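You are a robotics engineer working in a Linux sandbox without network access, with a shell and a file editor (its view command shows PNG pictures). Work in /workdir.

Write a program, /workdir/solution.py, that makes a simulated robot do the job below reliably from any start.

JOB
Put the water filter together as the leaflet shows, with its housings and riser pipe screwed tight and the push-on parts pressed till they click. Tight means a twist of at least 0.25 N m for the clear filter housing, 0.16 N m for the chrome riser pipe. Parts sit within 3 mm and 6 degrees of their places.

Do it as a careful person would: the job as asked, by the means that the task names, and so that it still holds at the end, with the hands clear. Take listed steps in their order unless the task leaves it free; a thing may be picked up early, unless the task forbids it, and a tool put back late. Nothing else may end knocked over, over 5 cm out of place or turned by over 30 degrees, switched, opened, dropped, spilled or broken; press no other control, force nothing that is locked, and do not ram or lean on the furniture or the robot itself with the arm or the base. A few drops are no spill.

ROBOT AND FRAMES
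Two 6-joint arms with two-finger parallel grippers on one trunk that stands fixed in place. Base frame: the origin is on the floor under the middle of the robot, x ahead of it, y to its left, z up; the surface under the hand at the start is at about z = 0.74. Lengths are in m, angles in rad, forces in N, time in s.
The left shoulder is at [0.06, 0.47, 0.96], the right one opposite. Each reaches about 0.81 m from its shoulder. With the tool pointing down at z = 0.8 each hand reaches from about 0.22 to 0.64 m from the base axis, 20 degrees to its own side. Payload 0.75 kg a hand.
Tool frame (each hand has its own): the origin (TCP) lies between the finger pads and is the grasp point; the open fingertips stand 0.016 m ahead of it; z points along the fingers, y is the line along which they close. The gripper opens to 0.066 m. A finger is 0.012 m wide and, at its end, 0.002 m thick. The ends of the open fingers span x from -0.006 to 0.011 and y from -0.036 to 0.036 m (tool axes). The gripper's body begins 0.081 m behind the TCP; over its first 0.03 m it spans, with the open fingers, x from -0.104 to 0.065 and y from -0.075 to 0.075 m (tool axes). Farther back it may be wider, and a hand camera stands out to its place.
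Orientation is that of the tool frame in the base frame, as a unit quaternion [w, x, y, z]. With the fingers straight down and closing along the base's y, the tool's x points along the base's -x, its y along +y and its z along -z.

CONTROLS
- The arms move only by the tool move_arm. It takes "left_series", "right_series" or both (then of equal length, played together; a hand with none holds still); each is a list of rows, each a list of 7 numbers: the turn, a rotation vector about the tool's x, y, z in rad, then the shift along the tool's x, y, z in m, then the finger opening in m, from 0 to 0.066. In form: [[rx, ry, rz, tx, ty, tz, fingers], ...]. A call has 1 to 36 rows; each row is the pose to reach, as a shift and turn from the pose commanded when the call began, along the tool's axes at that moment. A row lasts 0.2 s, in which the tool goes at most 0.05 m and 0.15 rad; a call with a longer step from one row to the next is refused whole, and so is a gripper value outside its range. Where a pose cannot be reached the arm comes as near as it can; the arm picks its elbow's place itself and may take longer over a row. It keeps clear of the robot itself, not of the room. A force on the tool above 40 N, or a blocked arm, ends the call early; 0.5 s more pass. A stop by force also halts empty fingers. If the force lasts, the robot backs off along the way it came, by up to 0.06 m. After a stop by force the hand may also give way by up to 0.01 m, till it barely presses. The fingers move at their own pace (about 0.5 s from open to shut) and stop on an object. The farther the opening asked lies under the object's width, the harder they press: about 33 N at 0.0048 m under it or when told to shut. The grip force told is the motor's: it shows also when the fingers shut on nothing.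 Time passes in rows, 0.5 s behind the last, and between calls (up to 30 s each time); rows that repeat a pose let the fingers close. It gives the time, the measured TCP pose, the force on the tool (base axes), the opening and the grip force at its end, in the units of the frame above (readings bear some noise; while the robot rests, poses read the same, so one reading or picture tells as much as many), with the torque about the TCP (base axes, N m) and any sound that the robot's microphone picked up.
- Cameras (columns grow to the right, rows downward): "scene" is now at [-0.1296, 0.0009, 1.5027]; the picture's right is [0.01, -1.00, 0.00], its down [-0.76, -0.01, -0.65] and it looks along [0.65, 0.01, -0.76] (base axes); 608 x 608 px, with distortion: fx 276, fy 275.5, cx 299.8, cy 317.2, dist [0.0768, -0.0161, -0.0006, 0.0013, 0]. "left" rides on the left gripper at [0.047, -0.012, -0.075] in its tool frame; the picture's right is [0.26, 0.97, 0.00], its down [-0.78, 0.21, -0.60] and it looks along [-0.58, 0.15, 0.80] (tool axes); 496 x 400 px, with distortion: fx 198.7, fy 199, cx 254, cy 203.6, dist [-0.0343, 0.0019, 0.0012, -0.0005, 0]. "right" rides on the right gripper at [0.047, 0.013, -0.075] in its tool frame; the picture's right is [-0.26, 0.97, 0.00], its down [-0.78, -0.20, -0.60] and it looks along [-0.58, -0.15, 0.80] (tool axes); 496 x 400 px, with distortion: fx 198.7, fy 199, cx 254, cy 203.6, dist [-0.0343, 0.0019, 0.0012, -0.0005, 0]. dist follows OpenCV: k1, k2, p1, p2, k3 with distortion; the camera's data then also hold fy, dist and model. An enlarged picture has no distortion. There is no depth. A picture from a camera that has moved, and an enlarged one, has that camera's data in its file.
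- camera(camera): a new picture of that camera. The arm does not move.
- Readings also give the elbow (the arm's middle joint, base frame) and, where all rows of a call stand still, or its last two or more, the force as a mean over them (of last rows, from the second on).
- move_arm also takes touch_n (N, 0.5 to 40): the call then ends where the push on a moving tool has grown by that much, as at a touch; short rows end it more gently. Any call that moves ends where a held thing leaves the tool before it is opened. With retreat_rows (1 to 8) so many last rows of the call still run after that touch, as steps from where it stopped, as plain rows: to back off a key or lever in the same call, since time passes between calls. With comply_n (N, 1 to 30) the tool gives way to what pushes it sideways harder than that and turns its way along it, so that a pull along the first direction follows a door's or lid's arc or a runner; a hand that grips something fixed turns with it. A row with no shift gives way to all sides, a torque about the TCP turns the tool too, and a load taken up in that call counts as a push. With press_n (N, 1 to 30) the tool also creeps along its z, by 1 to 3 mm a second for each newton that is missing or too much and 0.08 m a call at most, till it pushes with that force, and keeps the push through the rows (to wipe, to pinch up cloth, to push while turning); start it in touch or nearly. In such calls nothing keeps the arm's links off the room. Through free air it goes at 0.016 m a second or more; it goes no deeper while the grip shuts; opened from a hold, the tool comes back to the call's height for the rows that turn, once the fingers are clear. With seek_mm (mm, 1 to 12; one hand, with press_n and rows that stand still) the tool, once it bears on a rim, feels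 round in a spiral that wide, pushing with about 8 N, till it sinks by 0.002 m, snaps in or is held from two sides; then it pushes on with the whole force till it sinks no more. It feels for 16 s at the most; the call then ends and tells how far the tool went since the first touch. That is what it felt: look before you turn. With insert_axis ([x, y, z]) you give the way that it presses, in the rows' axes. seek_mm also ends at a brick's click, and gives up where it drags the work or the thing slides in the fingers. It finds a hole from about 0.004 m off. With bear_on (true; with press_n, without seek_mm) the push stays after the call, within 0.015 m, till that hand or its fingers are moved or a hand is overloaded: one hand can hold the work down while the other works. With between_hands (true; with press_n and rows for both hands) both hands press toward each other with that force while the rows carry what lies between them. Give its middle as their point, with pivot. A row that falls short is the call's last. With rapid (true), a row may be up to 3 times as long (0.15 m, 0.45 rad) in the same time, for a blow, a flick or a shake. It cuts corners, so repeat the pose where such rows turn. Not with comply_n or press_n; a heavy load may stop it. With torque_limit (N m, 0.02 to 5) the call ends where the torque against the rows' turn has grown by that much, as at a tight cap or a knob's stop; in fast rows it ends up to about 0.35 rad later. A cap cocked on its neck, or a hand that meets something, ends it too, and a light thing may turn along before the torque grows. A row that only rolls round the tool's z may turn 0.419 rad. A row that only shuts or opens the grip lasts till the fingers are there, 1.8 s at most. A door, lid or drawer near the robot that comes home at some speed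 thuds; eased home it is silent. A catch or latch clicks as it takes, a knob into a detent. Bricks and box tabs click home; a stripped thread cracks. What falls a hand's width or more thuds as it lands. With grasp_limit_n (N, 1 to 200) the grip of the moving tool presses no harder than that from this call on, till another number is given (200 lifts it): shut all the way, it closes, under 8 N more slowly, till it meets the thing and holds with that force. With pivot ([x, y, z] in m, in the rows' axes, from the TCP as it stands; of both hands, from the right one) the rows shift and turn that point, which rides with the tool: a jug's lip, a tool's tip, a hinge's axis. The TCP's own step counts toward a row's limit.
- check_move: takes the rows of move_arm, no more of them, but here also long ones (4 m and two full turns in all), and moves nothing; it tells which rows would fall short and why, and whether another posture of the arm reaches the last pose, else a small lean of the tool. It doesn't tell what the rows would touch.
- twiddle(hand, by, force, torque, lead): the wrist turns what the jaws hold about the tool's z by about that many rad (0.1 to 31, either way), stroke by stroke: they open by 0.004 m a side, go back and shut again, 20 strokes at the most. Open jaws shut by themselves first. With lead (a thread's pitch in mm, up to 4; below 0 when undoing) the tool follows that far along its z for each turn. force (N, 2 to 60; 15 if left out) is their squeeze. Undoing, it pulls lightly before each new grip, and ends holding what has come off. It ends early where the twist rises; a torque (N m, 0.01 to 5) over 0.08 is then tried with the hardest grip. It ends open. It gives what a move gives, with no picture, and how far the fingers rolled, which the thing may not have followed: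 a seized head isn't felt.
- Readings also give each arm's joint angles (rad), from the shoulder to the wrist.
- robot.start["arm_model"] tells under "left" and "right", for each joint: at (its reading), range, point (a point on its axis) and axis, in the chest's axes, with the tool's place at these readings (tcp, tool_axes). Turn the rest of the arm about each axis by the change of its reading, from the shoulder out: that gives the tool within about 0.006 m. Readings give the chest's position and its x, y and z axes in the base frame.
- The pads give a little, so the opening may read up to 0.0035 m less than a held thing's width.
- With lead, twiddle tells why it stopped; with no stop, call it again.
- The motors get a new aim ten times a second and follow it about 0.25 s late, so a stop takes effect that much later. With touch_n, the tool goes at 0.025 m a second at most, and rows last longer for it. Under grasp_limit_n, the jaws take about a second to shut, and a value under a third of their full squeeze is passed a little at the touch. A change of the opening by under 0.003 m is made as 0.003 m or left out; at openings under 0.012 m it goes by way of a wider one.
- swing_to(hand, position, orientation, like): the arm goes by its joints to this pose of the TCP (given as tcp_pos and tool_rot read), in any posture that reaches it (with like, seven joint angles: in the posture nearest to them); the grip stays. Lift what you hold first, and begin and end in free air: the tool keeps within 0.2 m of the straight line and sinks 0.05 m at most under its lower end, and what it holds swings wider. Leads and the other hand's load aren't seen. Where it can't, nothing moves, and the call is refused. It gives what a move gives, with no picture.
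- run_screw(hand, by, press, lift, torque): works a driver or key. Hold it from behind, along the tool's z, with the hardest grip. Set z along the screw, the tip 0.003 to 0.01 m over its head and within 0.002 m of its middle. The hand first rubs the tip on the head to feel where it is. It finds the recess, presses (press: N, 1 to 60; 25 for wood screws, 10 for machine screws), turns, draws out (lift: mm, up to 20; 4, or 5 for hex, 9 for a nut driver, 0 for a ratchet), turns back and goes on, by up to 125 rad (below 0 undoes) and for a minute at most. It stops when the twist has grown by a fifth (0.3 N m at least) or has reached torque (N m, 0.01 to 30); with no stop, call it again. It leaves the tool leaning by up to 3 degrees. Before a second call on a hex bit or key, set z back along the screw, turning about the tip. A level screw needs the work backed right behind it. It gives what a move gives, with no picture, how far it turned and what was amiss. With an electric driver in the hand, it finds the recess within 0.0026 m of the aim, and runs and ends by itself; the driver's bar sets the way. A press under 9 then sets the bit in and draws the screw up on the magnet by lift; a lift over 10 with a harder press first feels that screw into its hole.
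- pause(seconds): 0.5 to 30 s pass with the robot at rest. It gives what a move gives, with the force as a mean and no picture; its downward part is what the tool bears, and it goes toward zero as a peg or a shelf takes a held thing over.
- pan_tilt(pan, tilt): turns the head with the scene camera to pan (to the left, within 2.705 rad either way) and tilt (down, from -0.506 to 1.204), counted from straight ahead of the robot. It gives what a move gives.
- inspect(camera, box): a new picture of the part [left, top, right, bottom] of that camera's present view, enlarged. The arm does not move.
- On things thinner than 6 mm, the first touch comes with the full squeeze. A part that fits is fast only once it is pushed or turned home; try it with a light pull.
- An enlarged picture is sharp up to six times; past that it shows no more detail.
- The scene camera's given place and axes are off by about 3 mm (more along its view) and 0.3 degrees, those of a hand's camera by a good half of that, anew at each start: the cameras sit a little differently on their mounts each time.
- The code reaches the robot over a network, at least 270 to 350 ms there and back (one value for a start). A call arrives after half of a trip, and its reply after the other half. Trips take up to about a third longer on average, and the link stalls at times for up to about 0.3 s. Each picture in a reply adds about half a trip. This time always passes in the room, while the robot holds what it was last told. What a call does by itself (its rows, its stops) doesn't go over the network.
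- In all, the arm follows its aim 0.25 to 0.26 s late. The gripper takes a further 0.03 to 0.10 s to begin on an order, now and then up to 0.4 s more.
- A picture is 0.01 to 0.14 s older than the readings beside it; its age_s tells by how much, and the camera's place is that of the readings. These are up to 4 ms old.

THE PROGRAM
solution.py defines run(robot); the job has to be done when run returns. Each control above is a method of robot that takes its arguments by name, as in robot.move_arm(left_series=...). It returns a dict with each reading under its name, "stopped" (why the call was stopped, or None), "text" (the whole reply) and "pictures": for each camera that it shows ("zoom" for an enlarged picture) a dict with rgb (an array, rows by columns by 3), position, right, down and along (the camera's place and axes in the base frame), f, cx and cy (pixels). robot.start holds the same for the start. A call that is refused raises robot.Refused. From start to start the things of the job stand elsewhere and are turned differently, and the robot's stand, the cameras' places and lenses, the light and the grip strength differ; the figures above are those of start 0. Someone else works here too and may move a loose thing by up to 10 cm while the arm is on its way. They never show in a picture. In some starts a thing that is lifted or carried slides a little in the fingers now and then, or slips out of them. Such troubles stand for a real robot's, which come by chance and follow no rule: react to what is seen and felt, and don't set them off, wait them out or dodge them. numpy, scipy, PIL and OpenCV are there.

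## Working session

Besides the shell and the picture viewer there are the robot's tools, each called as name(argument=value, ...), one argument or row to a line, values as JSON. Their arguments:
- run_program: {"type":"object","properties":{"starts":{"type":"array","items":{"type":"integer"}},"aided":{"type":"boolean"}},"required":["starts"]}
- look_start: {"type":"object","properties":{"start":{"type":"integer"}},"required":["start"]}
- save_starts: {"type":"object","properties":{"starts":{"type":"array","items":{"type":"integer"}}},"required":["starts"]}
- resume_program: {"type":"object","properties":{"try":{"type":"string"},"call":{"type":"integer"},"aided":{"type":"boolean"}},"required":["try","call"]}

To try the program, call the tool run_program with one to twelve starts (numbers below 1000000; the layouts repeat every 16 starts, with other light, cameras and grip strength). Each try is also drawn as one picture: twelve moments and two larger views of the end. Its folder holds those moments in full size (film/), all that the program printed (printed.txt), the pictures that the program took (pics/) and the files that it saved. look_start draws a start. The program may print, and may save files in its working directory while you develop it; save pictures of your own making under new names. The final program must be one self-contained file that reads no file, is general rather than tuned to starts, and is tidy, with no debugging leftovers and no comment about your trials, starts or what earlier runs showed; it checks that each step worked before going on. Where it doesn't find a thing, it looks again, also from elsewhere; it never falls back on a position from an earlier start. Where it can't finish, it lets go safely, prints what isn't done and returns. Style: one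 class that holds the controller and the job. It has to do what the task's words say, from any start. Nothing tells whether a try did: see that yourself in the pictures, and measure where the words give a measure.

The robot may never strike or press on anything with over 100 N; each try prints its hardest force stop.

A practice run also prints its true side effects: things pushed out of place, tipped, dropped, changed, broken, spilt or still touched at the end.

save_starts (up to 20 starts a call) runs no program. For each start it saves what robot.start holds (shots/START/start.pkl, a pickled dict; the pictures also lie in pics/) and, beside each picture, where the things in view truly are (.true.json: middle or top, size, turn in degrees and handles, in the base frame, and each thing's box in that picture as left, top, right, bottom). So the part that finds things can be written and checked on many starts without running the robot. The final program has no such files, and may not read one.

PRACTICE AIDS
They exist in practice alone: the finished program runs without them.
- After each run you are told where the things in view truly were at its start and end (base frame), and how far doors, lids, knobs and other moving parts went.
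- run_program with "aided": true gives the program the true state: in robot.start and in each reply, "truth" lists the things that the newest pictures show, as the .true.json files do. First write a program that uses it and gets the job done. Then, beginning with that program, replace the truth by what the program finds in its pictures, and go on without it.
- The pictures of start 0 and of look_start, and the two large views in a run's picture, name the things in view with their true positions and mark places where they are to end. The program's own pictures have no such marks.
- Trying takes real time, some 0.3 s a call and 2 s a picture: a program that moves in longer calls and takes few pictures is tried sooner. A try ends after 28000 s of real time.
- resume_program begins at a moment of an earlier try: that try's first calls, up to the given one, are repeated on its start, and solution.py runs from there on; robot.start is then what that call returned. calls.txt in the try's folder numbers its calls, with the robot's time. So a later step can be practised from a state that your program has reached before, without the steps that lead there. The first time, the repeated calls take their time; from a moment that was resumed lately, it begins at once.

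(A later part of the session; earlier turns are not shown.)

run_program(
  starts=[0,1,2,3,4,5,6,7],
  aided=true,
)

```text
start 0: the program ran to its end; ended at 8 s after 8 calls; force stops 0; side effects: none; picture: runs/004_start0/film.png
truly, at the start (base frame, m): white filter base middle [0.436, 0.074, 0.764], turned -168.0 degrees; red seal ring middle [0.362, 0.417, 0.757], turned 101.0 degrees; white sediment cartridge middle [0.511, -0.276, 0.788], turned 48.0 degrees; red seal ring middle [0.377, 0.34, 0.757], turned 101.0 degrees; black carbon cartridge middle [0.573, -0.324, 0.788], turned 89.0 degrees; red seal ring middle [0.391, 0.264, 0.757], turned 101.0 degrees; green mineral cartridge middle [0.632, -0.122, 0.78], turned 44.0 degrees; clear filter housing middle [0.457, 0.421, 0.774], turned -16.0 degrees; clear filter housing middle [0.505, 0.364, 0.793], turned 101.0 degrees; clear filter housing middle [0.481, 0.295, 0.774], turned 90.0 degrees; chrome riser pipe middle [0.441, -0.253, 0.759], turned -98.0 degrees; chrome swivel spout middle [0.387, -0.354, 0.757], turned -108.0 degrees; blue tap knob middle [0.47, -0.336, 0.756], turned 129.0 degrees; orange hose connector middle [0.49, -0.22, 0.757], turned 30.0 degrees; green housing board middle [0.446, 0.353, 0.747], turned -79.0 degrees; beige cartridge board middle [0.445, -0.275, 0.751], turned -90.0 degrees
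truly, at the end (base frame, m): white filter base middle [0.436, 0.074, 0.764], turned -168.0 degrees; red seal ring middle [0.362, 0.417, 0.757], turned 101.0 degrees; white sediment cartridge middle [0.511, -0.276, 0.788], turned 48.0 degrees; red seal ring middle [0.377, 0.34, 0.757], turned 101.0 degrees; black carbon cartridge middle [0.573, -0.324, 0.788], turned 89.0 degrees; red seal ring middle [0.391, 0.264, 0.757], turned 101.0 degrees; green mineral cartridge middle [0.632, -0.122, 0.78], turned 44.0 degrees; clear filter housing middle [0.457, 0.421, 0.774], turned -16.0 degrees; clear filter housing middle [0.505, 0.364, 0.793], turned 101.0 degrees; clear filter housing middle [0.481, 0.295, 0.774], turned 90.0 degrees; chrome riser pipe middle [0.441, -0.253, 0.759], turned -98.0 degrees; chrome swivel spout middle [0.387, -0.354, 0.757], turned -108.0 degrees; blue tap knob middle [0.47, -0.336, 0.756], turned 129.0 degrees; orange hose connector middle [0.49, -0.22, 0.757], turned 30.0 degrees

start 1: the program ran to its end; ended at 8 s after 8 calls; force stops 0; side effects: none; picture: runs/004_start1/film.png
truly, at the start (base frame, m): white filter base middle [0.467, -0.016, 0.764], turned -135.0 degrees; red seal ring middle [0.321, 0.396, 0.757], turned 83.0 degrees; white sediment cartridge middle [0.503, -0.252, 0.788], turned 8.0 degrees; red seal ring middle [0.312, 0.318, 0.757], turned 83.0 degrees; black carbon cartridge middle [0.521, -0.413, 0.788], turned 126.0 degrees; red seal ring middle [0.303, 0.241, 0.757], turned 83.0 degrees; green mineral cartridge middle [0.568, -0.279, 0.78], turned 73.0 degrees; clear filter housing middle [0.45, 0.381, 0.793], turned 83.0 degrees; clear filter housing middle [0.441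, 0.303, 0.793], turned 83.0 degrees; clear filter housing middle [0.432, 0.226, 0.793], turned 83.0 degrees; chrome riser pipe middle [0.281, -0.374, 0.759], turned 74.0 degrees; chrome swivel spout middle [0.316, -0.474, 0.749], turned 27.0 degrees; blue tap knob middle [0.442, -0.231, 0.756], turned -51.0 degrees; orange hose connector middle [0.426, -0.477, 0.749], turned 134.0 degrees; green housing board middle [0.382, 0.31, 0.747], turned -97.0 degrees; beige cartridge board middle [0.399, -0.324, 0.751], turned -91.0 degrees
truly, at the end (base frame, m): white filter base middle [0.467, -0.016, 0.764], turned -135.0 degrees; red seal ring middle [0.321, 0.396, 0.757], turned 83.0 degrees; white sediment cartridge middle [0.503, -0.252, 0.788], turned 8.0 degrees; red seal ring middle [0.312, 0.318, 0.757], turned 83.0 degrees; black carbon cartridge middle [0.521, -0.413, 0.788], turned 126.0 degrees; red seal ring middle [0.303, 0.241, 0.757], turned 83.0 degrees; green mineral cartridge middle [0.568, -0.279, 0.78], turned 73.0 degrees; clear filter housing middle [0.45, 0.381, 0.793], turned 83.0 degrees; clear filter housing middle [0.441, 0.303, 0.793], turned 83.0 degrees; clear filter housing middle [0.432, 0.226, 0.793], turned 83.0 degrees; chrome riser pipe middle [0.281, -0.374, 0.759], turned 74.0 degrees; chrome swivel spout middle [0.316, -0.474, 0.749], turned 27.0 degrees; blue tap knob middle [0.442, -0.231, 0.756], turned -51.0 degrees; orange hose connector middle [0.426, -0.477, 0.749], turned 134.0 degrees

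start 2: the program ran to its end; ended at 9 s after 8 calls; force stops 0; side effects: none; picture: runs/004_start2/film.png
truly, at the start (base frame, m): white filter base middle [0.521, -0.017, 0.764], turned -5.0 degrees; red seal ring middle [0.426, 0.35, 0.757], turned 85.0 degrees; white sediment cartridge middle [0.563, -0.3, 0.788], turned -119.0 degrees; red seal ring middle [0.419, 0.273, 0.757], turned 85.0 degrees; black carbon cartridge middle [0.611, -0.398, 0.788], turned 16.0 degrees; red seal ring middle [0.412, 0.195, 0.757], turned 85.0 degrees; green mineral cartridge middle [0.672, -0.162, 0.78], turned 89.0 degrees; clear filter housing middle [0.555, 0.338, 0.793], turned 85.0 degrees; clear filter housing middle [0.548, 0.261, 0.793], turned 85.0 degrees; clear filter housing middle [0.501, 0.203, 0.774], turned 35.0 degrees; chrome riser pipe middle [0.516, -0.36, 0.759], turned -17.0 degrees; chrome swivel spout middle [0.334, -0.276, 0.754], turned 158.0 degrees; blue tap knob middle [0.434, -0.231, 0.756], turned 99.0 degrees; orange hose connector middle [0.374, -0.242, 0.757], turned -100.0 degrees; beige cartridge board middle [0.495, -0.325, 0.751], turned -90.0 degrees; green housing board middle [0.488, 0.266, 0.747], turned -95.0 degrees
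truly, at the end (base frame, m): white filter base middle [0.521, -0.017, 0.764], turned -5.0 degrees; red seal ring middle [0.426, 0.35, 0.757], turned 85.0 degrees; white sediment cartridge middle [0.563, -0.3, 0.788], turned -119.0 degrees; red seal ring middle [0.419, 0.273, 0.757], turned 85.0 degrees; black carbon cartridge middle [0.611, -0.398, 0.788], turned 16.0 degrees; red seal ring middle [0.412, 0.195, 0.757], turned 85.0 degrees; green mineral cartridge middle [0.672, -0.162, 0.78], turned 89.0 degrees; clear filter housing middle [0.555, 0.338, 0.793], turned 85.0 degrees; clear filter housing middle [0.548, 0.261, 0.793], turned 85.0 degrees; clear filter housing middle [0.501, 0.203, 0.774], turned 35.0 degrees; chrome riser pipe middle [0.516, -0.36, 0.759], turned -17.0 degrees; chrome swivel spout middle [0.334, -0.276, 0.754], turned 158.0 degrees; blue tap knob middle [0.434, -0.231, 0.756], turned 99.0 degrees; orange hose connector middle [0.374, -0.242, 0.757], turned -100.0 degrees

start 3: the program ran to its end; ended at 8 s after 8 calls; force stops 0; side effects: none; picture: runs/004_start3/film.png
truly, at the start (base frame, m): white filter base middle [0.57, -0.076, 0.764], turned 25.0 degrees; red seal ring middle [0.496, 0.364, 0.757], turned 78.0 degrees; white sediment cartridge middle [0.674, -0.413, 0.788], turned -72.0 degrees; red seal ring middle [0.479, 0.288, 0.757], turned 78.0 degrees; black carbon cartridge middle [0.811, -0.379, 0.78], turned -66.0 degrees; red seal ring middle [0.463, 0.211, 0.757], turned 78.0 degrees; green mineral cartridge middle [0.665, -0.344, 0.788], turned 172.0 degrees; clear filter housing middle [0.608, 0.352, 0.776], turned -76.0 degrees; clear filter housing middle [0.606,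 0.26, 0.793], turned 78.0 degrees; clear filter housing middle [0.565, 0.195, 0.774], turned 15.0 degrees; chrome riser pipe middle [0.51, -0.252, 0.759], turned 135.0 degrees; chrome swivel spout middle [0.431, -0.435, 0.758], turned -137.0 degrees; blue tap knob middle [0.48, -0.32, 0.756], turned 158.0 degrees; orange hose connector middle [0.605, -0.361, 0.757], turned 47.0 degrees; green housing board middle [0.548, 0.273, 0.747], turned -102.0 degrees; beige cartridge board middle [0.555, -0.332, 0.751], turned -90.0 degrees
truly, at the end (base frame, m): white filter base middle [0.57, -0.076, 0.764], turned 25.0 degrees; red seal ring middle [0.496, 0.364, 0.757], turned 78.0 degrees; white sediment cartridge middle [0.674, -0.413, 0.788], turned -72.0 degrees; red seal ring middle [0.479, 0.288, 0.757], turned 78.0 degrees; black carbon cartridge middle [0.811, -0.379, 0.78], turned -66.0 degrees; red seal ring middle [0.463, 0.211, 0.757], turned 78.0 degrees; green mineral cartridge middle [0.665, -0.344, 0.788], turned 172.0 degrees; clear filter housing middle [0.608, 0.352, 0.776], turned -76.0 degrees; clear filter housing middle [0.606, 0.26, 0.793], turned 78.0 degrees; clear filter housing middle [0.565, 0.195, 0.774], turned 15.0 degrees; chrome riser pipe middle [0.51, -0.252, 0.759], turned 135.0 degrees; chrome swivel spout middle [0.431, -0.435, 0.758], turned -137.0 degrees; blue tap knob middle [0.48, -0.32, 0.756], turned 158.0 degrees; orange hose connector middle [0.605, -0.361, 0.757], turned 47.0 degrees

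start 4: the program ran to its end; ended at 8 s after 8 calls; force stops 0; side effects: none; picture: runs/004_start4/film.png
truly, at the start (base frame, m): white filter base middle [0.535, -0.057, 0.764], turned -168.0 degrees; red seal ring middle [0.398, 0.327, 0.757], turned 90.0 degrees; white sediment cartridge middle [0.566, -0.345, 0.788], turned -151.0 degrees; red seal ring middle [0.398, 0.249, 0.757], turned 90.0 degrees; black carbon cartridge middle [0.608, -0.467, 0.788], turned -157.0 degrees; red seal ring middle [0.399, 0.171, 0.757], turned 90.0 degrees; green mineral cartridge middle [0.681, -0.245, 0.78], turned 32.0 degrees; clear filter housing middle [0.528, 0.328, 0.793], turned 90.0 degrees; clear filter housing middle [0.528, 0.25, 0.793], turned 90.0 degrees; clear filter housing middle [0.529, 0.172, 0.793], turned 90.0 degrees; chrome riser pipe middle [0.517, -0.285, 0.761], turned 74.0 degrees; chrome swivel spout middle [0.489, -0.456, 0.757], turned 164.0 degrees; blue tap knob middle [0.372, -0.392, 0.756], turned 168.0 degrees; orange hose connector middle [0.446, -0.384, 0.757], turned -71.0 degrees; green housing board middle [0.468, 0.25, 0.747], turned -90.0 degrees; beige cartridge board middle [0.49, -0.372, 0.751], turned -92.0 degrees
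truly, at the end (base frame, m): white filter base middle [0.535, -0.057, 0.764], turned -168.0 degrees; red seal ring middle [0.398, 0.327, 0.757], turned 90.0 degrees; white sediment cartridge middle [0.566, -0.345, 0.788], turned -151.0 degrees; red seal ring middle [0.398, 0.249, 0.757], turned 90.0 degrees; black carbon cartridge middle [0.608, -0.467, 0.788], turned -157.0 degrees; red seal ring middle [0.399, 0.171, 0.757], turned 90.0 degrees; green mineral cartridge middle [0.681, -0.245, 0.78], turned 32.0 degrees; clear filter housing middle [0.528, 0.328, 0.793], turned 90.0 degrees; clear filter housing middle [0.528, 0.25, 0.793], turned 90.0 degrees; clear filter housing middle [0.529, 0.172, 0.793], turned 90.0 degrees; chrome riser pipe middle [0.517, -0.285, 0.761], turned 74.0 degrees; chrome swivel spout middle [0.489, -0.456, 0.757], turned 164.0 degrees; blue tap knob middle [0.372, -0.392, 0.756], turned 168.0 degrees; orange hose connector middle [0.446, -0.384, 0.757], turned -71.0 degrees

start 5: the program ran to its end; ended at 7 s after 8 calls; force stops 0; side effects: none; picture: runs/004_start5/film.png
truly, at the start (base frame, m): white filter base middle [0.533, 0.02, 0.764], turned 172.0 degrees; red seal ring middle [0.41, 0.338, 0.757], turned 98.0 degrees; white sediment cartridge middle [0.794, -0.376, 0.78], turned -6.0 degrees; red seal ring middle [0.42, 0.261, 0.757], turned 98.0 degrees; black carbon cartridge middle [0.687, -0.308, 0.78], turned -133.0 degrees; red seal ring middle [0.43, 0.184, 0.757], turned 98.0 degrees; green mineral cartridge middle [0.674, -0.238, 0.78], turned -116.0 degrees; clear filter housing middle [0.516, 0.336, 0.774], turned -21.0 degrees; clear filter housing middle [0.549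, 0.278, 0.793], turned 98.0 degrees; clear filter housing middle [0.559, 0.201, 0.793], turned 98.0 degrees; chrome riser pipe middle [0.526, -0.259, 0.759], turned -140.0 degrees; chrome swivel spout middle [0.356, -0.383, 0.757], turned 68.0 degrees; blue tap knob middle [0.417, -0.214, 0.756], turned 17.0 degrees; orange hose connector middle [0.375, -0.432, 0.76], turned -5.0 degrees; green housing board middle [0.489, 0.27, 0.747], turned -82.0 degrees
truly, at the end (base frame, m): white filter base middle [0.533, 0.02, 0.764], turned 172.0 degrees; red seal ring middle [0.41, 0.338, 0.757], turned 98.0 degrees; white sediment cartridge middle [0.794, -0.376, 0.78], turned -6.0 degrees; red seal ring middle [0.42, 0.261, 0.757], turned 98.0 degrees; black carbon cartridge middle [0.687, -0.308, 0.78], turned -133.0 degrees; red seal ring middle [0.43, 0.184, 0.757], turned 98.0 degrees; green mineral cartridge middle [0.674, -0.238, 0.78], turned -116.0 degrees; clear filter housing middle [0.516, 0.336, 0.774], turned -21.0 degrees; clear filter housing middle [0.549, 0.278, 0.793], turned 98.0 degrees; clear filter housing middle [0.559, 0.201, 0.793], turned 98.0 degrees; chrome riser pipe middle [0.526, -0.259, 0.759], turned -140.0 degrees; chrome swivel spout middle [0.356, -0.383, 0.757], turned 68.0 degrees; blue tap knob middle [0.417, -0.214, 0.756], turned 17.0 degrees; orange hose connector middle [0.375, -0.432, 0.76], turned -5.0 degrees

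start 6: the program ran to its end; ended at 8 s after 8 calls; force stops 0; side effects: none; picture: runs/004_start6/film.png
truly, at the start (base frame, m): white filter base middle [0.372, 0.029, 0.764], turned -112.0 degrees; red seal ring middle [0.299, 0.423, 0.757], turned 88.0 degrees; white sediment cartridge middle [0.485, -0.203, 0.788], turned 96.0 degrees; red seal ring middle [0.297, 0.345, 0.757], turned 88.0 degrees; black carbon cartridge middle [0.583, -0.177, 0.78], turned 4.0 degrees; red seal ring middle [0.294, 0.267, 0.757], turned 88.0 degrees; green mineral cartridge middle [0.508, -0.128, 0.78], turned -63.0 degrees; clear filter housing middle [0.429, 0.419, 0.793], turned 88.0 degrees; clear filter housing middle [0.427, 0.341, 0.793], turned 88.0 degrees; clear filter housing middle [0.424, 0.263, 0.793], turned 88.0 degrees; chrome riser pipe middle [0.328, -0.297, 0.759], turned 53.0 degrees; chrome swivel spout middle [0.383, -0.248, 0.757], turned -38.0 degrees; blue tap knob middle [0.375, -0.395, 0.756], turned 9.0 degrees; orange hose connector middle [0.399, -0.307, 0.757], turned 154.0 degrees; beige cartridge board middle [0.359, -0.293, 0.751], turned -89.0 degrees; green housing board middle [0.367, 0.343, 0.747], turned -92.0 degrees
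truly, at the end (base frame, m): white filter base middle [0.372, 0.029, 0.764], turned -112.0 degrees; red seal ring middle [0.299, 0.423, 0.757], turned 88.0 degrees; white sediment cartridge middle [0.485, -0.203, 0.788], turned 96.0 degrees; red seal ring middle [0.297, 0.345, 0.757], turned 88.0 degrees; black carbon cartridge middle [0.583, -0.177, 0.78], turned 4.0 degrees; red seal ring middle [0.294, 0.267, 0.757], turned 88.0 degrees; green mineral cartridge middle [0.508, -0.128, 0.78], turned -63.0 degrees; clear filter housing middle [0.429, 0.419, 0.793], turned 88.0 degrees; clear filter housing middle [0.427, 0.341, 0.793], turned 88.0 degrees; clear filter housing middle [0.424, 0.263, 0.793], turned 88.0 degrees; chrome riser pipe middle [0.328, -0.297, 0.759], turned 53.0 degrees; chrome swivel spout middle [0.383, -0.248, 0.757], turned -38.0 degrees; blue tap knob middle [0.375, -0.395, 0.756], turned 9.0 degrees; orange hose connector middle [0.399, -0.307, 0.757], turned 154.0 degrees; green housing board middle [0.367, 0.343, 0.747], turned -92.0 degrees

start 7: the program ran to its end; ended at 8 s after 8 calls; force stops 0; side effects: none; picture: runs/004_start7/film.png
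truly, at the start (base frame, m): white filter base middle [0.488, 0.139, 0.764], turned -174.0 degrees; red seal ring middle [0.355, 0.446, 0.757], turned 85.0 degrees; white sediment cartridge middle [0.712, -0.298, 0.78], turned 47.0 degrees; red seal ring middle [0.349, 0.369, 0.757], turned 85.0 degrees; black carbon cartridge middle [0.567, -0.366, 0.788], turned 8.0 degrees; red seal ring middle [0.343, 0.291, 0.757], turned 85.0 degrees; green mineral cartridge middle [0.641, -0.265, 0.78], turned -38.0 degrees; clear filter housing middle [0.485, 0.436, 0.793], turned 85.0 degrees; clear filter housing middle [0.479, 0.358, 0.793], turned 85.0 degrees; clear filter housing middle [0.472, 0.28, 0.793], turned 85.0 degrees; chrome riser pipe middle [0.461, -0.299, 0.759], turned -98.0 degrees; chrome swivel spout middle [0.405, -0.325, 0.757], turned 104.0 degrees; blue tap knob middle [0.337, -0.388, 0.756], turned 83.0 degrees; orange hose connector middle [0.442, -0.214, 0.757], turned 117.0 degrees; beige cartridge board middle [0.434, -0.301, 0.751], turned -86.0 degrees; green housing board middle [0.419, 0.363, 0.747], turned -95.0 degrees
truly, at the end (base frame, m): white filter base middle [0.488, 0.139, 0.764], turned -174.0 degrees; red seal ring middle [0.355, 0.446, 0.757], turned 85.0 degrees; white sediment cartridge middle [0.712, -0.298, 0.78], turned 47.0 degrees; red seal ring middle [0.349, 0.369, 0.757], turned 85.0 degrees; black carbon cartridge middle [0.567, -0.366, 0.788], turned 8.0 degrees; red seal ring middle [0.343, 0.291, 0.757], turned 85.0 degrees; green mineral cartridge middle [0.641, -0.265, 0.78], turned -38.0 degrees; clear filter housing middle [0.485, 0.436, 0.793], turned 85.0 degrees; clear filter housing middle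 [0.479, 0.358, 0.793], turned 85.0 degrees; clear filter housing middle [0.472, 0.28, 0.793], turned 85.0 degrees; chrome riser pipe middle [0.461, -0.299, 0.759], turned -98.0 degrees; chrome swivel spout middle [0.405, -0.325, 0.757], turned 104.0 degrees; blue tap knob middle [0.337, -0.388, 0.756], turned 83.0 degrees; orange hose connector middle [0.442, -0.214, 0.757], turned 117.0 degrees; green housing board middle [0.419, 0.363, 0.747], turned -95.0 degrees
```

run_program(
  starts=[8,9,10,11,12,13,14,15],
  aided=true,
)

```text
start 8: the program ran to its end; ended at 8 s after 8 calls; force stops 0; side effects: none; picture: runs/005_start8/film.png
truly, at the start (base frame, m): white filter base middle [0.48, -0.066, 0.764], turned 160.0 degrees; red seal ring middle [0.38, 0.377, 0.757], turned 82.0 degrees; white sediment cartridge middle [0.704, -0.373, 0.78], turned 69.0 degrees; red seal ring middle [0.369, 0.3, 0.757], turned 82.0 degrees; black carbon cartridge middle [0.629, -0.218, 0.78], turned -23.0 degrees; red seal ring middle [0.359, 0.223, 0.757], turned 82.0 degrees; green mineral cartridge middle [0.654, -0.293, 0.754], turned 95.0 degrees; clear filter housing middle [0.509, 0.36, 0.793], turned 82.0 degrees; clear filter housing middle [0.452, 0.294, 0.774], turned 1.0 degrees; clear filter housing middle [0.487, 0.205, 0.793], turned 82.0 degrees; chrome riser pipe middle [0.476, -0.257, 0.759], turned -146.0 degrees; chrome swivel spout middle [0.404, -0.383, 0.757], turned 97.0 degrees; blue tap knob middle [0.362, -0.278, 0.756], turned 11.0 degrees; orange hose connector middle [0.317, -0.401, 0.757], turned 138.0 degrees; beige cartridge board middle [0.445, -0.325, 0.751], turned -90.0 degrees; green housing board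 middle [0.439, 0.291, 0.747], turned -98.0 degrees
truly, at the end (base frame, m): white filter base middle [0.48, -0.066, 0.764], turned 160.0 degrees; red seal ring middle [0.38, 0.377, 0.757], turned 82.0 degrees; white sediment cartridge middle [0.704, -0.373, 0.78], turned 69.0 degrees; red seal ring middle [0.369, 0.3, 0.757], turned 82.0 degrees; black carbon cartridge middle [0.629, -0.218, 0.78], turned -23.0 degrees; red seal ring middle [0.359, 0.223, 0.757], turned 82.0 degrees; green mineral cartridge middle [0.654, -0.293, 0.754], turned 95.0 degrees; clear filter housing middle [0.509, 0.36, 0.793], turned 82.0 degrees; clear filter housing middle [0.452, 0.294, 0.774], turned 1.0 degrees; clear filter housing middle [0.487, 0.205, 0.793], turned 82.0 degrees; chrome riser pipe middle [0.476, -0.257, 0.759], turned -146.0 degrees; chrome swivel spout middle [0.404, -0.383, 0.757], turned 97.0 degrees; blue tap knob middle [0.362, -0.278, 0.756], turned 11.0 degrees; orange hose connector middle [0.317, -0.401, 0.757], turned 138.0 degrees

start 9: the program ran to its end; ended at 9 s after 8 calls; force stops 0; side effects: none; picture: runs/005_start9/film.png
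truly, at the start (base frame, m): white filter base middle [0.447, -0.036, 0.764], turned -23.0 degrees; red seal ring middle [0.375, 0.36, 0.757], turned 83.0 degrees; white sediment cartridge middle [0.644, -0.259, 0.78], turned 7.0 degrees; red seal ring middle [0.365, 0.283, 0.757], turned 83.0 degrees; black carbon cartridge middle [0.525, -0.291, 0.788], turned 69.0 degrees; red seal ring middle [0.356, 0.206, 0.757], turned 83.0 degrees; green mineral cartridge middle [0.669, -0.353, 0.78], turned 101.0 degrees; clear filter housing middle [0.504, 0.344, 0.793], turned 83.0 degrees; clear filter housing middle [0.494, 0.267, 0.793], turned 83.0 degrees; clear filter housing middle [0.485, 0.189, 0.793], turned 83.0 degrees; chrome riser pipe middle [0.533, -0.421, 0.76], turned -132.0 degrees; chrome swivel spout middle [0.337, -0.405, 0.757], turned -173.0 degrees; blue tap knob middle [0.462, -0.383, 0.756], turned 17.0 degrees; orange hose connector middle [0.372, -0.256, 0.757], turned 50.0 degrees; beige cartridge board middle [0.431, -0.317, 0.751], turned -91.0 degrees; green housing board middle [0.435, 0.274, 0.747], turned -97.0 degrees
truly, at the end (base frame, m): white filter base middle [0.447, -0.036, 0.764], turned -23.0 degrees; red seal ring middle [0.375, 0.36, 0.757], turned 83.0 degrees; white sediment cartridge middle [0.644, -0.259, 0.78], turned 7.0 degrees; red seal ring middle [0.365, 0.283, 0.757], turned 83.0 degrees; black carbon cartridge middle [0.525, -0.291, 0.788], turned 69.0 degrees; red seal ring middle [0.356, 0.206, 0.757], turned 83.0 degrees; green mineral cartridge middle [0.669, -0.353, 0.78], turned 101.0 degrees; clear filter housing middle [0.504, 0.344, 0.793], turned 83.0 degrees; clear filter housing middle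 [0.494, 0.267, 0.793], turned 83.0 degrees; clear filter housing middle [0.485, 0.189, 0.793], turned 83.0 degrees; chrome riser pipe middle [0.533, -0.421, 0.76], turned -132.0 degrees; chrome swivel spout middle [0.337, -0.405, 0.757], turned -173.0 degrees; blue tap knob middle [0.462, -0.383, 0.756], turned 17.0 degrees; orange hose connector middle [0.372, -0.256, 0.757], turned 50.0 degrees

start 10: the program ran to its end; ended at 8 s after 8 calls; force stops 0; side effects: none; picture: runs/005_start10/film.png
truly, at the start (base frame, m): white filter base middle [0.462, 0.039, 0.764], turned 23.0 degrees; red seal ring middle [0.361, 0.455, 0.757], turned 91.0 degrees; white sediment cartridge middle [0.646, -0.173, 0.78], turned 114.0 degrees; red seal ring middle [0.362, 0.377, 0.757], turned 91.0 degrees; black carbon cartridge middle [0.534, -0.128, 0.78], turned -10.0 degrees; red seal ring middle [0.364, 0.299, 0.757], turned 91.0 degrees; green mineral cartridge middle [0.54, -0.208, 0.788], turned 108.0 degrees; clear filter housing middle [0.451, 0.451, 0.774], turned -179.0 degrees; clear filter housing middle [0.462, 0.379, 0.774], turned 163.0 degrees; clear filter housing middle [0.494, 0.301, 0.793], turned 91.0 degrees; chrome riser pipe middle [0.316, -0.314, 0.759], turned -11.0 degrees; chrome swivel spout middle [0.318, -0.409, 0.757], turned -39.0 degrees; blue tap knob middle [0.392, -0.339, 0.756], turned -38.0 degrees; orange hose connector middle [0.319, -0.196, 0.76], turned -174.0 degrees; beige cartridge board middle [0.422, -0.311, 0.751], turned -89.0 degrees; green housing board middle [0.432, 0.378, 0.747], turned -89.0 degrees
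truly, at the end (base frame, m): white filter base middle [0.462, 0.039, 0.764], turned 23.0 degrees; red seal ring middle [0.361, 0.455, 0.757], turned 91.0 degrees; white sediment cartridge middle [0.646, -0.173, 0.78], turned 114.0 degrees; red seal ring middle [0.362, 0.377, 0.757], turned 91.0 degrees; black carbon cartridge middle [0.534, -0.128, 0.78], turned -10.0 degrees; red seal ring middle [0.364, 0.299, 0.757], turned 91.0 degrees; green mineral cartridge middle [0.54, -0.208, 0.788], turned 108.0 degrees; clear filter housing middle [0.451, 0.451, 0.774], turned -179.0 degrees; clear filter housing middle [0.462, 0.379, 0.774], turned 163.0 degrees; clear filter housing middle [0.494, 0.301, 0.793], turned 91.0 degrees; chrome riser pipe middle [0.316, -0.314, 0.759], turned -11.0 degrees; chrome swivel spout middle [0.318, -0.409, 0.757], turned -39.0 degrees; blue tap knob middle [0.392, -0.339, 0.756], turned -38.0 degrees; orange hose connector middle [0.319, -0.196, 0.76], turned -174.0 degrees; green housing board middle [0.432, 0.378, 0.747], turned -89.0 degrees

start 11: the program ran to its end; ended at 8 s after 8 calls; force stops 0; side effects: none; picture: runs/005_start11/film.png
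truly, at the start (base frame, m): white filter base middle [0.475, 0.081, 0.764], turned -134.0 degrees; red seal ring middle [0.37, 0.479, 0.757], turned 88.0 degrees; white sediment cartridge middle [0.522, -0.192, 0.788], turned 70.0 degrees; red seal ring middle [0.368, 0.401, 0.757], turned 88.0 degrees; black carbon cartridge middle [0.52, -0.305, 0.788], turned -75.0 degrees; red seal ring middle [0.365, 0.323, 0.757], turned 87.0 degrees; green mineral cartridge middle [0.676, -0.268, 0.78], turned 105.0 degrees; clear filter housing middle [0.5, 0.475, 0.793], turned 88.0 degrees; clear filter housing middle [0.498, 0.397, 0.793], turned 88.0 degrees; clear filter housing middle [0.445, 0.338, 0.774], turned 136.0 degrees; chrome riser pipe middle [0.35, -0.314, 0.759], turned -174.0 degrees; chrome swivel spout middle [0.345, -0.22, 0.757], turned -35.0 degrees; blue tap knob middle [0.444, -0.241, 0.756], turned -41.0 degrees; orange hose connector middle [0.533, -0.355, 0.76], turned -9.0 degrees; beige cartridge board middle [0.439, -0.242, 0.751], turned -87.0 degrees; green housing board middle [0.438, 0.399, 0.747], turned -92.0 degrees
truly, at the end (base frame, m): white filter base middle [0.475, 0.081, 0.764], turned -134.0 degrees; red seal ring middle [0.37, 0.479, 0.757], turned 88.0 degrees; white sediment cartridge middle [0.522, -0.192, 0.788], turned 70.0 degrees; red seal ring middle [0.368, 0.401, 0.757], turned 88.0 degrees; black carbon cartridge middle [0.52, -0.305, 0.788], turned -75.0 degrees; red seal ring middle [0.365, 0.323, 0.757], turned 87.0 degrees; green mineral cartridge middle [0.676, -0.268, 0.78], turned 105.0 degrees; clear filter housing middle [0.5, 0.475, 0.793], turned 88.0 degrees; clear filter housing middle [0.498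, 0.397, 0.793], turned 88.0 degrees; clear filter housing middle [0.445, 0.338, 0.774], turned 136.0 degrees; chrome riser pipe middle [0.35, -0.314, 0.759], turned -174.0 degrees; chrome swivel spout middle [0.345, -0.22, 0.757], turned -35.0 degrees; blue tap knob middle [0.444, -0.241, 0.756], turned -41.0 degrees; orange hose connector middle [0.533, -0.355, 0.76], turned -9.0 degrees; green housing board middle [0.438, 0.399, 0.747], turned -92.0 degrees

start 12: the program ran to its end; ended at 8 s after 8 calls; force stops 0; side effects: none; picture: runs/005_start12/film.png
truly, at the start (base frame, m): white filter base middle [0.476, -0.03, 0.764], turned 163.0 degrees; red seal ring middle [0.35, 0.333, 0.757], turned 100.0 degrees; white sediment cartridge middle [0.692, -0.312, 0.78], turned -151.0 degrees; red seal ring middle [0.364, 0.256, 0.757], turned 100.0 degrees; black carbon cartridge middle [0.541, -0.25, 0.788], turned 48.0 degrees; red seal ring middle [0.378, 0.179, 0.757], turned 100.0 degrees; green mineral cartridge middle [0.648, -0.245, 0.78], turned 109.0 degrees; clear filter housing middle [0.478, 0.356, 0.793], turned 100.0 degrees; clear filter housing middle [0.492, 0.279, 0.793], turned 100.0 degrees; clear filter housing middle [0.471, 0.2, 0.774], turned 150.0 degrees; chrome riser pipe middle [0.316, -0.272, 0.759], turned -55.0 degrees; chrome swivel spout middle [0.46, -0.366, 0.757], turned 81.0 degrees; blue tap knob middle [0.37, -0.215, 0.756], turned -42.0 degrees; orange hose connector middle [0.457, -0.426, 0.76], turned -57.0 degrees; green housing board middle [0.433, 0.268, 0.747], turned -80.0 degrees; beige cartridge board middle [0.415, -0.31, 0.751], turned -87.0 degrees
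truly, at the end (base frame, m): white filter base middle [0.476, -0.03, 0.764], turned 163.0 degrees; red seal ring middle [0.35, 0.333, 0.757], turned 100.0 degrees; white sediment cartridge middle [0.692, -0.312, 0.78], turned -151.0 degrees; red seal ring middle [0.364, 0.256, 0.757], turned 100.0 degrees; black carbon cartridge middle [0.541, -0.25, 0.788], turned 48.0 degrees; red seal ring middle [0.378, 0.179, 0.757], turned 100.0 degrees; green mineral cartridge middle [0.648, -0.245, 0.78], turned 109.0 degrees; clear filter housing middle [0.478, 0.356, 0.793], turned 100.0 degrees; clear filter housing middle [0.492, 0.279, 0.793], turned 100.0 degrees; clear filter housing middle [0.471, 0.2, 0.774], turned 150.0 degrees; chrome riser pipe middle [0.316, -0.272, 0.759], turned -55.0 degrees; chrome swivel spout middle [0.46, -0.366, 0.757], turned 81.0 degrees; blue tap knob middle [0.37, -0.215, 0.756], turned -42.0 degrees; orange hose connector middle [0.457, -0.426, 0.76], turned -57.0 degrees

start 13: the program ran to its end; ended at 8 s after 8 calls; force stops 0; side effects: none; picture: runs/005_start13/film.png
truly, at the start (base frame, m): white filter base middle [0.437, 0.008, 0.764], turned 147.0 degrees; red seal ring middle [0.365, 0.361, 0.757], turned 95.0 degrees; white sediment cartridge middle [0.741, -0.304, 0.78], turned -41.0 degrees; red seal ring middle [0.371, 0.284, 0.757], turned 95.0 degrees; black carbon cartridge middle [0.522, -0.293, 0.788], turned 120.0 degrees; red seal ring middle [0.377, 0.206, 0.757], turned 95.0 degrees; green mineral cartridge middle [0.561, -0.211, 0.788], turned -80.0 degrees; clear filter housing middle [0.471, 0.369, 0.774], turned -46.0 degrees; clear filter housing middle [0.501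, 0.294, 0.793], turned 95.0 degrees; clear filter housing middle [0.507, 0.216, 0.793], turned 95.0 degrees; chrome riser pipe middle [0.553, -0.387, 0.759], turned -41.0 degrees; chrome swivel spout middle [0.417, -0.347, 0.757], turned 138.0 degrees; blue tap knob middle [0.391, -0.215, 0.756], turned -137.0 degrees; orange hose connector middle [0.332, -0.145, 0.749], turned 103.0 degrees; beige cartridge board middle [0.437, -0.279, 0.751], turned -90.0 degrees; green housing board middle [0.441, 0.289, 0.747], turned -85.0 degrees
truly, at the end (base frame, m): white filter base middle [0.437, 0.008, 0.764], turned 147.0 degrees; red seal ring middle [0.365, 0.361, 0.757], turned 95.0 degrees; white sediment cartridge middle [0.741, -0.304, 0.78], turned -41.0 degrees; red seal ring middle [0.371, 0.284, 0.757], turned 95.0 degrees; black carbon cartridge middle [0.522, -0.293, 0.788], turned 120.0 degrees; red seal ring middle [0.377, 0.206, 0.757], turned 95.0 degrees; green mineral cartridge middle [0.561, -0.211, 0.788], turned -80.0 degrees; clear filter housing middle [0.471, 0.369, 0.774], turned -46.0 degrees; clear filter housing middle [0.501, 0.294, 0.793], turned 95.0 degrees; clear filter housing middle [0.507, 0.216, 0.793], turned 95.0 degrees; chrome riser pipe middle [0.553, -0.387, 0.759], turned -41.0 degrees; chrome swivel spout middle [0.417, -0.347, 0.757], turned 138.0 degrees; blue tap knob middle [0.391, -0.215, 0.756], turned -137.0 degrees; orange hose connector middle [0.332, -0.145, 0.749], turned 103.0 degrees

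start 14: the program ran to its end; ended at 9 s after 8 calls; force stops 0; side effects: none; picture: runs/005_start14/film.png
truly, at the start (base frame, m): white filter base middle [0.441, -0.03, 0.764], turned 170.0 degrees; red seal ring middle [0.331, 0.45, 0.757], turned 79.0 degrees; white sediment cartridge middle [0.562, -0.151, 0.78], turned -37.0 degrees; red seal ring middle [0.317, 0.373, 0.757], turned 79.0 degrees; black carbon cartridge middle [0.585, -0.208, 0.78], turned 54.0 degrees; red seal ring middle [0.303, 0.297, 0.757], turned 79.0 degrees; green mineral cartridge middle [0.513, -0.274, 0.788], turned 108.0 degrees; clear filter housing middle [0.418, 0.416, 0.774], turned -123.0 degrees; clear filter housing middle [0.445, 0.35, 0.793], turned 79.0 degrees; clear filter housing middle [0.431, 0.273, 0.793], turned 79.0 degrees; chrome riser pipe middle [0.43, -0.269, 0.759], turned -32.0 degrees; chrome swivel spout middle [0.435, -0.352, 0.757], turned 174.0 degrees; blue tap knob middle [0.423, -0.399, 0.756], turned -81.0 degrees; orange hose connector middle [0.318, -0.291, 0.757], turned 44.0 degrees; beige cartridge board middle [0.388, -0.309, 0.751], turned -90.0 degrees; green housing board middle [0.386, 0.361, 0.747], turned -101.0 degrees
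truly, at the end (base frame, m): white filter base middle [0.441, -0.03, 0.764], turned 170.0 degrees; red seal ring middle [0.331, 0.45, 0.757], turned 79.0 degrees; white sediment cartridge middle [0.562, -0.151, 0.78], turned -37.0 degrees; red seal ring middle [0.317, 0.373, 0.757], turned 79.0 degrees; black carbon cartridge middle [0.585, -0.208, 0.78], turned 54.0 degrees; red seal ring middle [0.303, 0.297, 0.757], turned 79.0 degrees; green mineral cartridge middle [0.513, -0.274, 0.788], turned 108.0 degrees; clear filter housing middle [0.418, 0.416, 0.774], turned -123.0 degrees; clear filter housing middle [0.445, 0.35, 0.793], turned 79.0 degrees; clear filter housing middle [0.431, 0.273, 0.793], turned 79.0 degrees; chrome riser pipe middle [0.43, -0.269, 0.759], turned -32.0 degrees; chrome swivel spout middle [0.435, -0.352, 0.757], turned 174.0 degrees; blue tap knob middle [0.423, -0.399, 0.756], turned -81.0 degrees; orange hose connector middle [0.318, -0.291, 0.757], turned 44.0 degrees; green housing board middle [0.386, 0.361, 0.747], turned -101.0 degrees

start 15: the program ran to its end; ended at 8 s after 8 calls; force stops 0; side effects: none; picture: runs/005_start15/film.png
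truly, at the start (base frame, m): white filter base middle [0.454, 0.082, 0.764], turned 76.0 degrees; red seal ring middle [0.375, 0.463, 0.757], turned 90.0 degrees; white sediment cartridge middle [0.622, -0.123, 0.78], turned -87.0 degrees; red seal ring middle [0.375, 0.385, 0.757], turned 90.0 degrees; black carbon cartridge middle [0.536, -0.289, 0.788], turned 83.0 degrees; red seal ring middle [0.375, 0.307, 0.757], turned 90.0 degrees; green mineral cartridge middle [0.723, -0.222, 0.78], turned -40.0 degrees; clear filter housing middle [0.505, 0.463, 0.793], turned 90.0 degrees; clear filter housing middle [0.466, 0.389, 0.774], turned 57.0 degrees; clear filter housing middle [0.505, 0.307, 0.793], turned 90.0 degrees; chrome riser pipe middle [0.474, -0.169, 0.759], turned -131.0 degrees; chrome swivel spout middle [0.323, -0.32, 0.758], turned 86.0 degrees; blue tap knob middle [0.38, -0.259, 0.756], turned 56.0 degrees; orange hose connector middle [0.437, -0.287, 0.757], turned 143.0 degrees; beige cartridge board middle [0.43, -0.23, 0.751], turned -94.0 degrees; green housing board middle [0.445, 0.385, 0.747], turned -90.0 degrees
truly, at the end (base frame, m): white filter base middle [0.454, 0.082, 0.764], turned 76.0 degrees; red seal ring middle [0.375, 0.463, 0.757], turned 90.0 degrees; white sediment cartridge middle [0.622, -0.123, 0.78], turned -87.0 degrees; red seal ring middle [0.375, 0.385, 0.757], turned 90.0 degrees; black carbon cartridge middle [0.536, -0.289, 0.788], turned 83.0 degrees; red seal ring middle [0.375, 0.307, 0.757], turned 90.0 degrees; green mineral cartridge middle [0.723, -0.222, 0.78], turned -40.0 degrees; clear filter housing middle [0.505, 0.463, 0.793], turned 90.0 degrees; clear filter housing middle [0.466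, 0.389, 0.774], turned 57.0 degrees; clear filter housing middle [0.505, 0.307, 0.793], turned 90.0 degrees; chrome riser pipe middle [0.474, -0.169, 0.759], turned -131.0 degrees; chrome swivel spout middle [0.323, -0.32, 0.758], turned 86.0 degrees; blue tap knob middle [0.38, -0.259, 0.756], turned 56.0 degrees; orange hose connector middle [0.437, -0.287, 0.757], turned 143.0 degrees
```

```bash
cd /workdir; ls runs; ls runs/004_start0 runs/004_start0/pics
```

```text
002_start0
003_start0
003_start1
003_start2
003_start3
003_start4
003_start5
003_start6
003_start7
004_start0
004_start1
004_start2
004_start3
004_start4
004_start5
004_start6
004_start7
005_start10
005_start11
005_start12
005_start13
005_start14
005_start15
005_start8
005_start9
runs/004_start0:
calls.txt
film
film.png
pics
printed.txt
solution.py
truth.json

runs/004_start0/pics:
000_left.json
000_left.png
000_right.json
000_right.png
000_scene.json
000_scene.png
004_scene.json
004_scene.png
005_zoom.json
005_zoom.png
006_zoom.json
006_zoom.png
007_zoom.json
007_zoom.png
008_zoom.json
008_zoom.png
009_zoom.json
009_zoom.png
```

```bash
cd /workdir; mkdir -p data; for i in 0 1 2 3 4 5 6 7; do cp -r runs/004_start$i data/ov$i; done; for i in 8 9 10 11 12 13 14 15; do cp -r runs/005_start$i data/ov$i; done; rm -rf runs/003*; df -h . | tail -1
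python3 -c "
from PIL import Image
W=Image.new('RGB',(4*480,4*340))
for i in range(16):
    im=Image.open(f'data/ov{i}/pics/009_zoom.png').crop((64,110,544,450))
    W.paste(im,((i%4)*480,(i//4)*340))
W.save('tmp/a.png')
W=Image.new('RGB',(4*480,4*400))
for i in range(16):
    im=Image.open(f'data/ov{i}/pics/007_zoom.png').crop((34,79,574,529)).resize((480,400),Image.LANCZOS)
    W.paste(im,((i%4)*480,(i//4)*400))
W.save('tmp/b.png')
"
```

```text
/dev/vda        252G  1.6G   80G   2% /Traceback (most recent call last):
  File "<string>", line 5, in <module>
    im=Image.open(f'data/ov{i}/pics/009_zoom.png').crop((64,110,544,450))
       ~~~~~~~~~~^^^^^^^^^^^^^^^^^^^^^^^^^^^^^^^^^
    fp = builtins.open(filename, "rb")
FileNotFoundError: [Errno 2] No such file or directory: 'data/ov4/pics/009_zoom.png'
```

View /workdir/tmp/a.png

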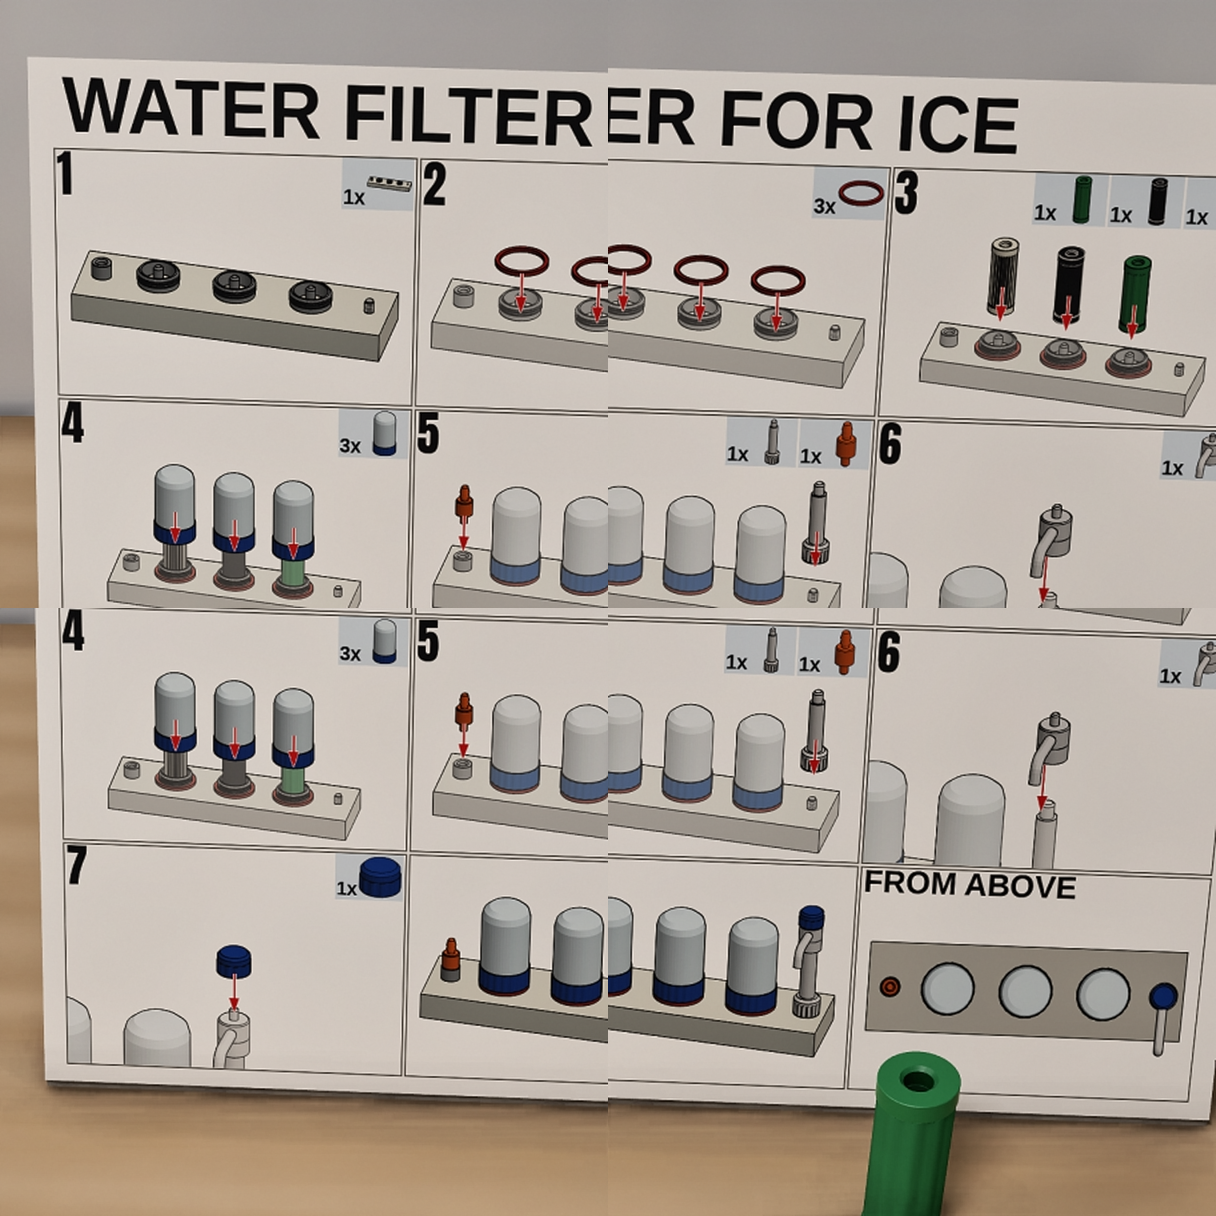

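View /workdir/tmp/b.png

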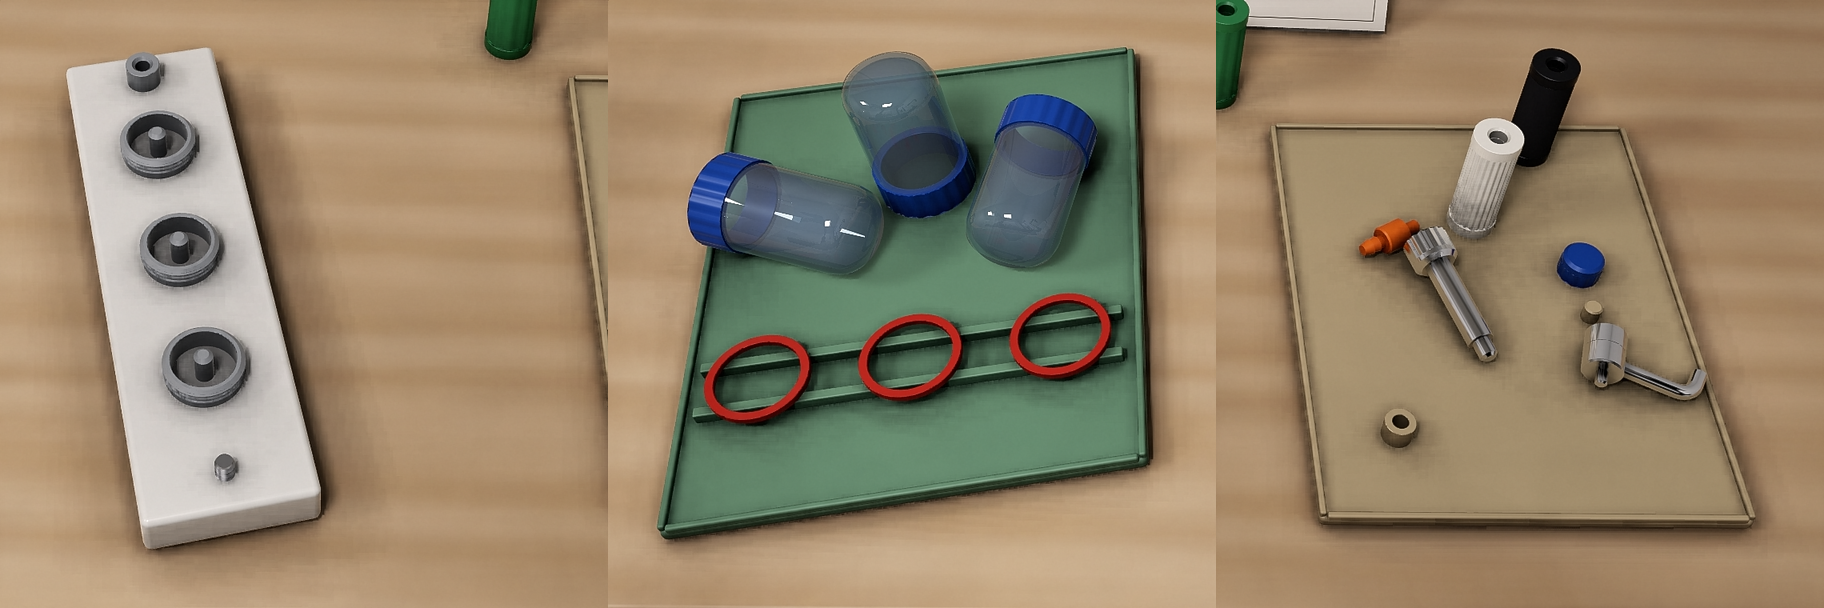

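```bash
cd /workdir; for i in $(seq 0 15); do echo $i $(ls data/ov$i/pics | grep png); done; ls data/ov4; ls pics | head
```

```text
0 000_left.png 000_right.png 000_scene.png 004_scene.png 005_zoom.png 006_zoom.png 007_zoom.png 008_zoom.png 009_zoom.png
1 000_left.png 000_right.png 000_scene.png 004_scene.png 005_zoom.png 006_zoom.png 007_zoom.png 008_zoom.png 009_zoom.png
2 000_left.png 000_right.png 000_scene.png 004_scene.png 005_zoom.png 006_zoom.png 007_zoom.png 008_zoom.png 009_zoom.png
3 000_left.png 000_right.png 000_scene.png 004_scene.png 005_zoom.png 006_zoom.png 007_zoom.png 008_zoom.png 009_zoom.png
4 000_left.png 000_right.png 000_scene.png 003_scene.png 004_zoom.png 005_zoom.png 006_zoom.png 007_zoom.png 008_zoom.png
5 000_left.png 000_right.png 000_scene.png 003_scene.png 004_zoom.png 005_zoom.png 006_zoom.png 007_zoom.png 008_zoom.png
6 000_left.png 000_right.png 000_scene.png 004_scene.png 005_zoom.png 006_zoom.png 007_zoom.png 008_zoom.png 009_zoom.png
7 000_left.png 000_right.png 000_scene.png 004_scene.png 005_zoom.png 006_zoom.png 007_zoom.png 008_zoom.png 009_zoom.png
8 000_left.png 000_right.png 000_scene.png 004_scene.png 005_zoom.png 006_zoom.png 007_zoom.png 008_zoom.png 009_zoom.png
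9 000_left.png 000_right.png 000_scene.png 004_scene.png 005_zoom.png 006_zoom.png 007_zoom.png 008_zoom.png 009_zoom.png
10 000_left.png 000_right.png 000_scene.png 004_scene.png 005_zoom.png 006_zoom.png 007_zoom.png 008_zoom.png 009_zoom.png
11 000_left.png 000_right.png 000_scene.png 004_scene.png 005_zoom.png 006_zoom.png 007_zoom.png 008_zoom.png 009_zoom.png
12 000_left.png 000_right.png 000_scene.png 004_scene.png 005_zoom.png 006_zoom.png 007_zoom.png 008_zoom.png 009_zoom.png
13 000_left.png 000_right.png 000_scene.png 004_scene.png 005_zoom.png 006_zoom.png 007_zoom.png 008_zoom.png 009_zoom.png
14 000_left.png 000_right.png 000_scene.png 004_scene.png 005_zoom.png 006_zoom.png 007_zoom.png 008_zoom.png 009_zoom.png
15 000_left.png 000_right.png 000_scene.png 004_scene.png 005_zoom.png 006_zoom.png 007_zoom.png 008_zoom.png 009_zoom.png
calls.txt
film
film.png
pics
printed.txt
solution.py
truth.json
```

```bash
cd /workdir; cat data/ov0/calls.txt | head -4; python3 -c "
from PIL import Image
import glob
Z=lambda i:sorted(glob.glob(f'data/ov{i}/pics/*_zoom.png'))
W=Image.new('RGB',(4*480,4*340))
for i in range(16):
    im=Image.open(Z(i)[4]).crop((64,110,544,450))
    W.paste(im,((i%4)*480,(i//4)*340))
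W.save('tmp/a.png')
W=Image.new('RGB',(4*480,4*400))
for i in range(16):
    im=Image.open(Z(i)[2]).crop((34,79,574,529)).resize((480,400),Image.LANCZOS)
    W.paste(im,((i%4)*480,(i//4)*400))
W.save('tmp/b.png')
"
```

```text
1 2.3 s swing_to
2 5.2 s swing_to
3 5.5 s camera
4 6.0 s inspect
```

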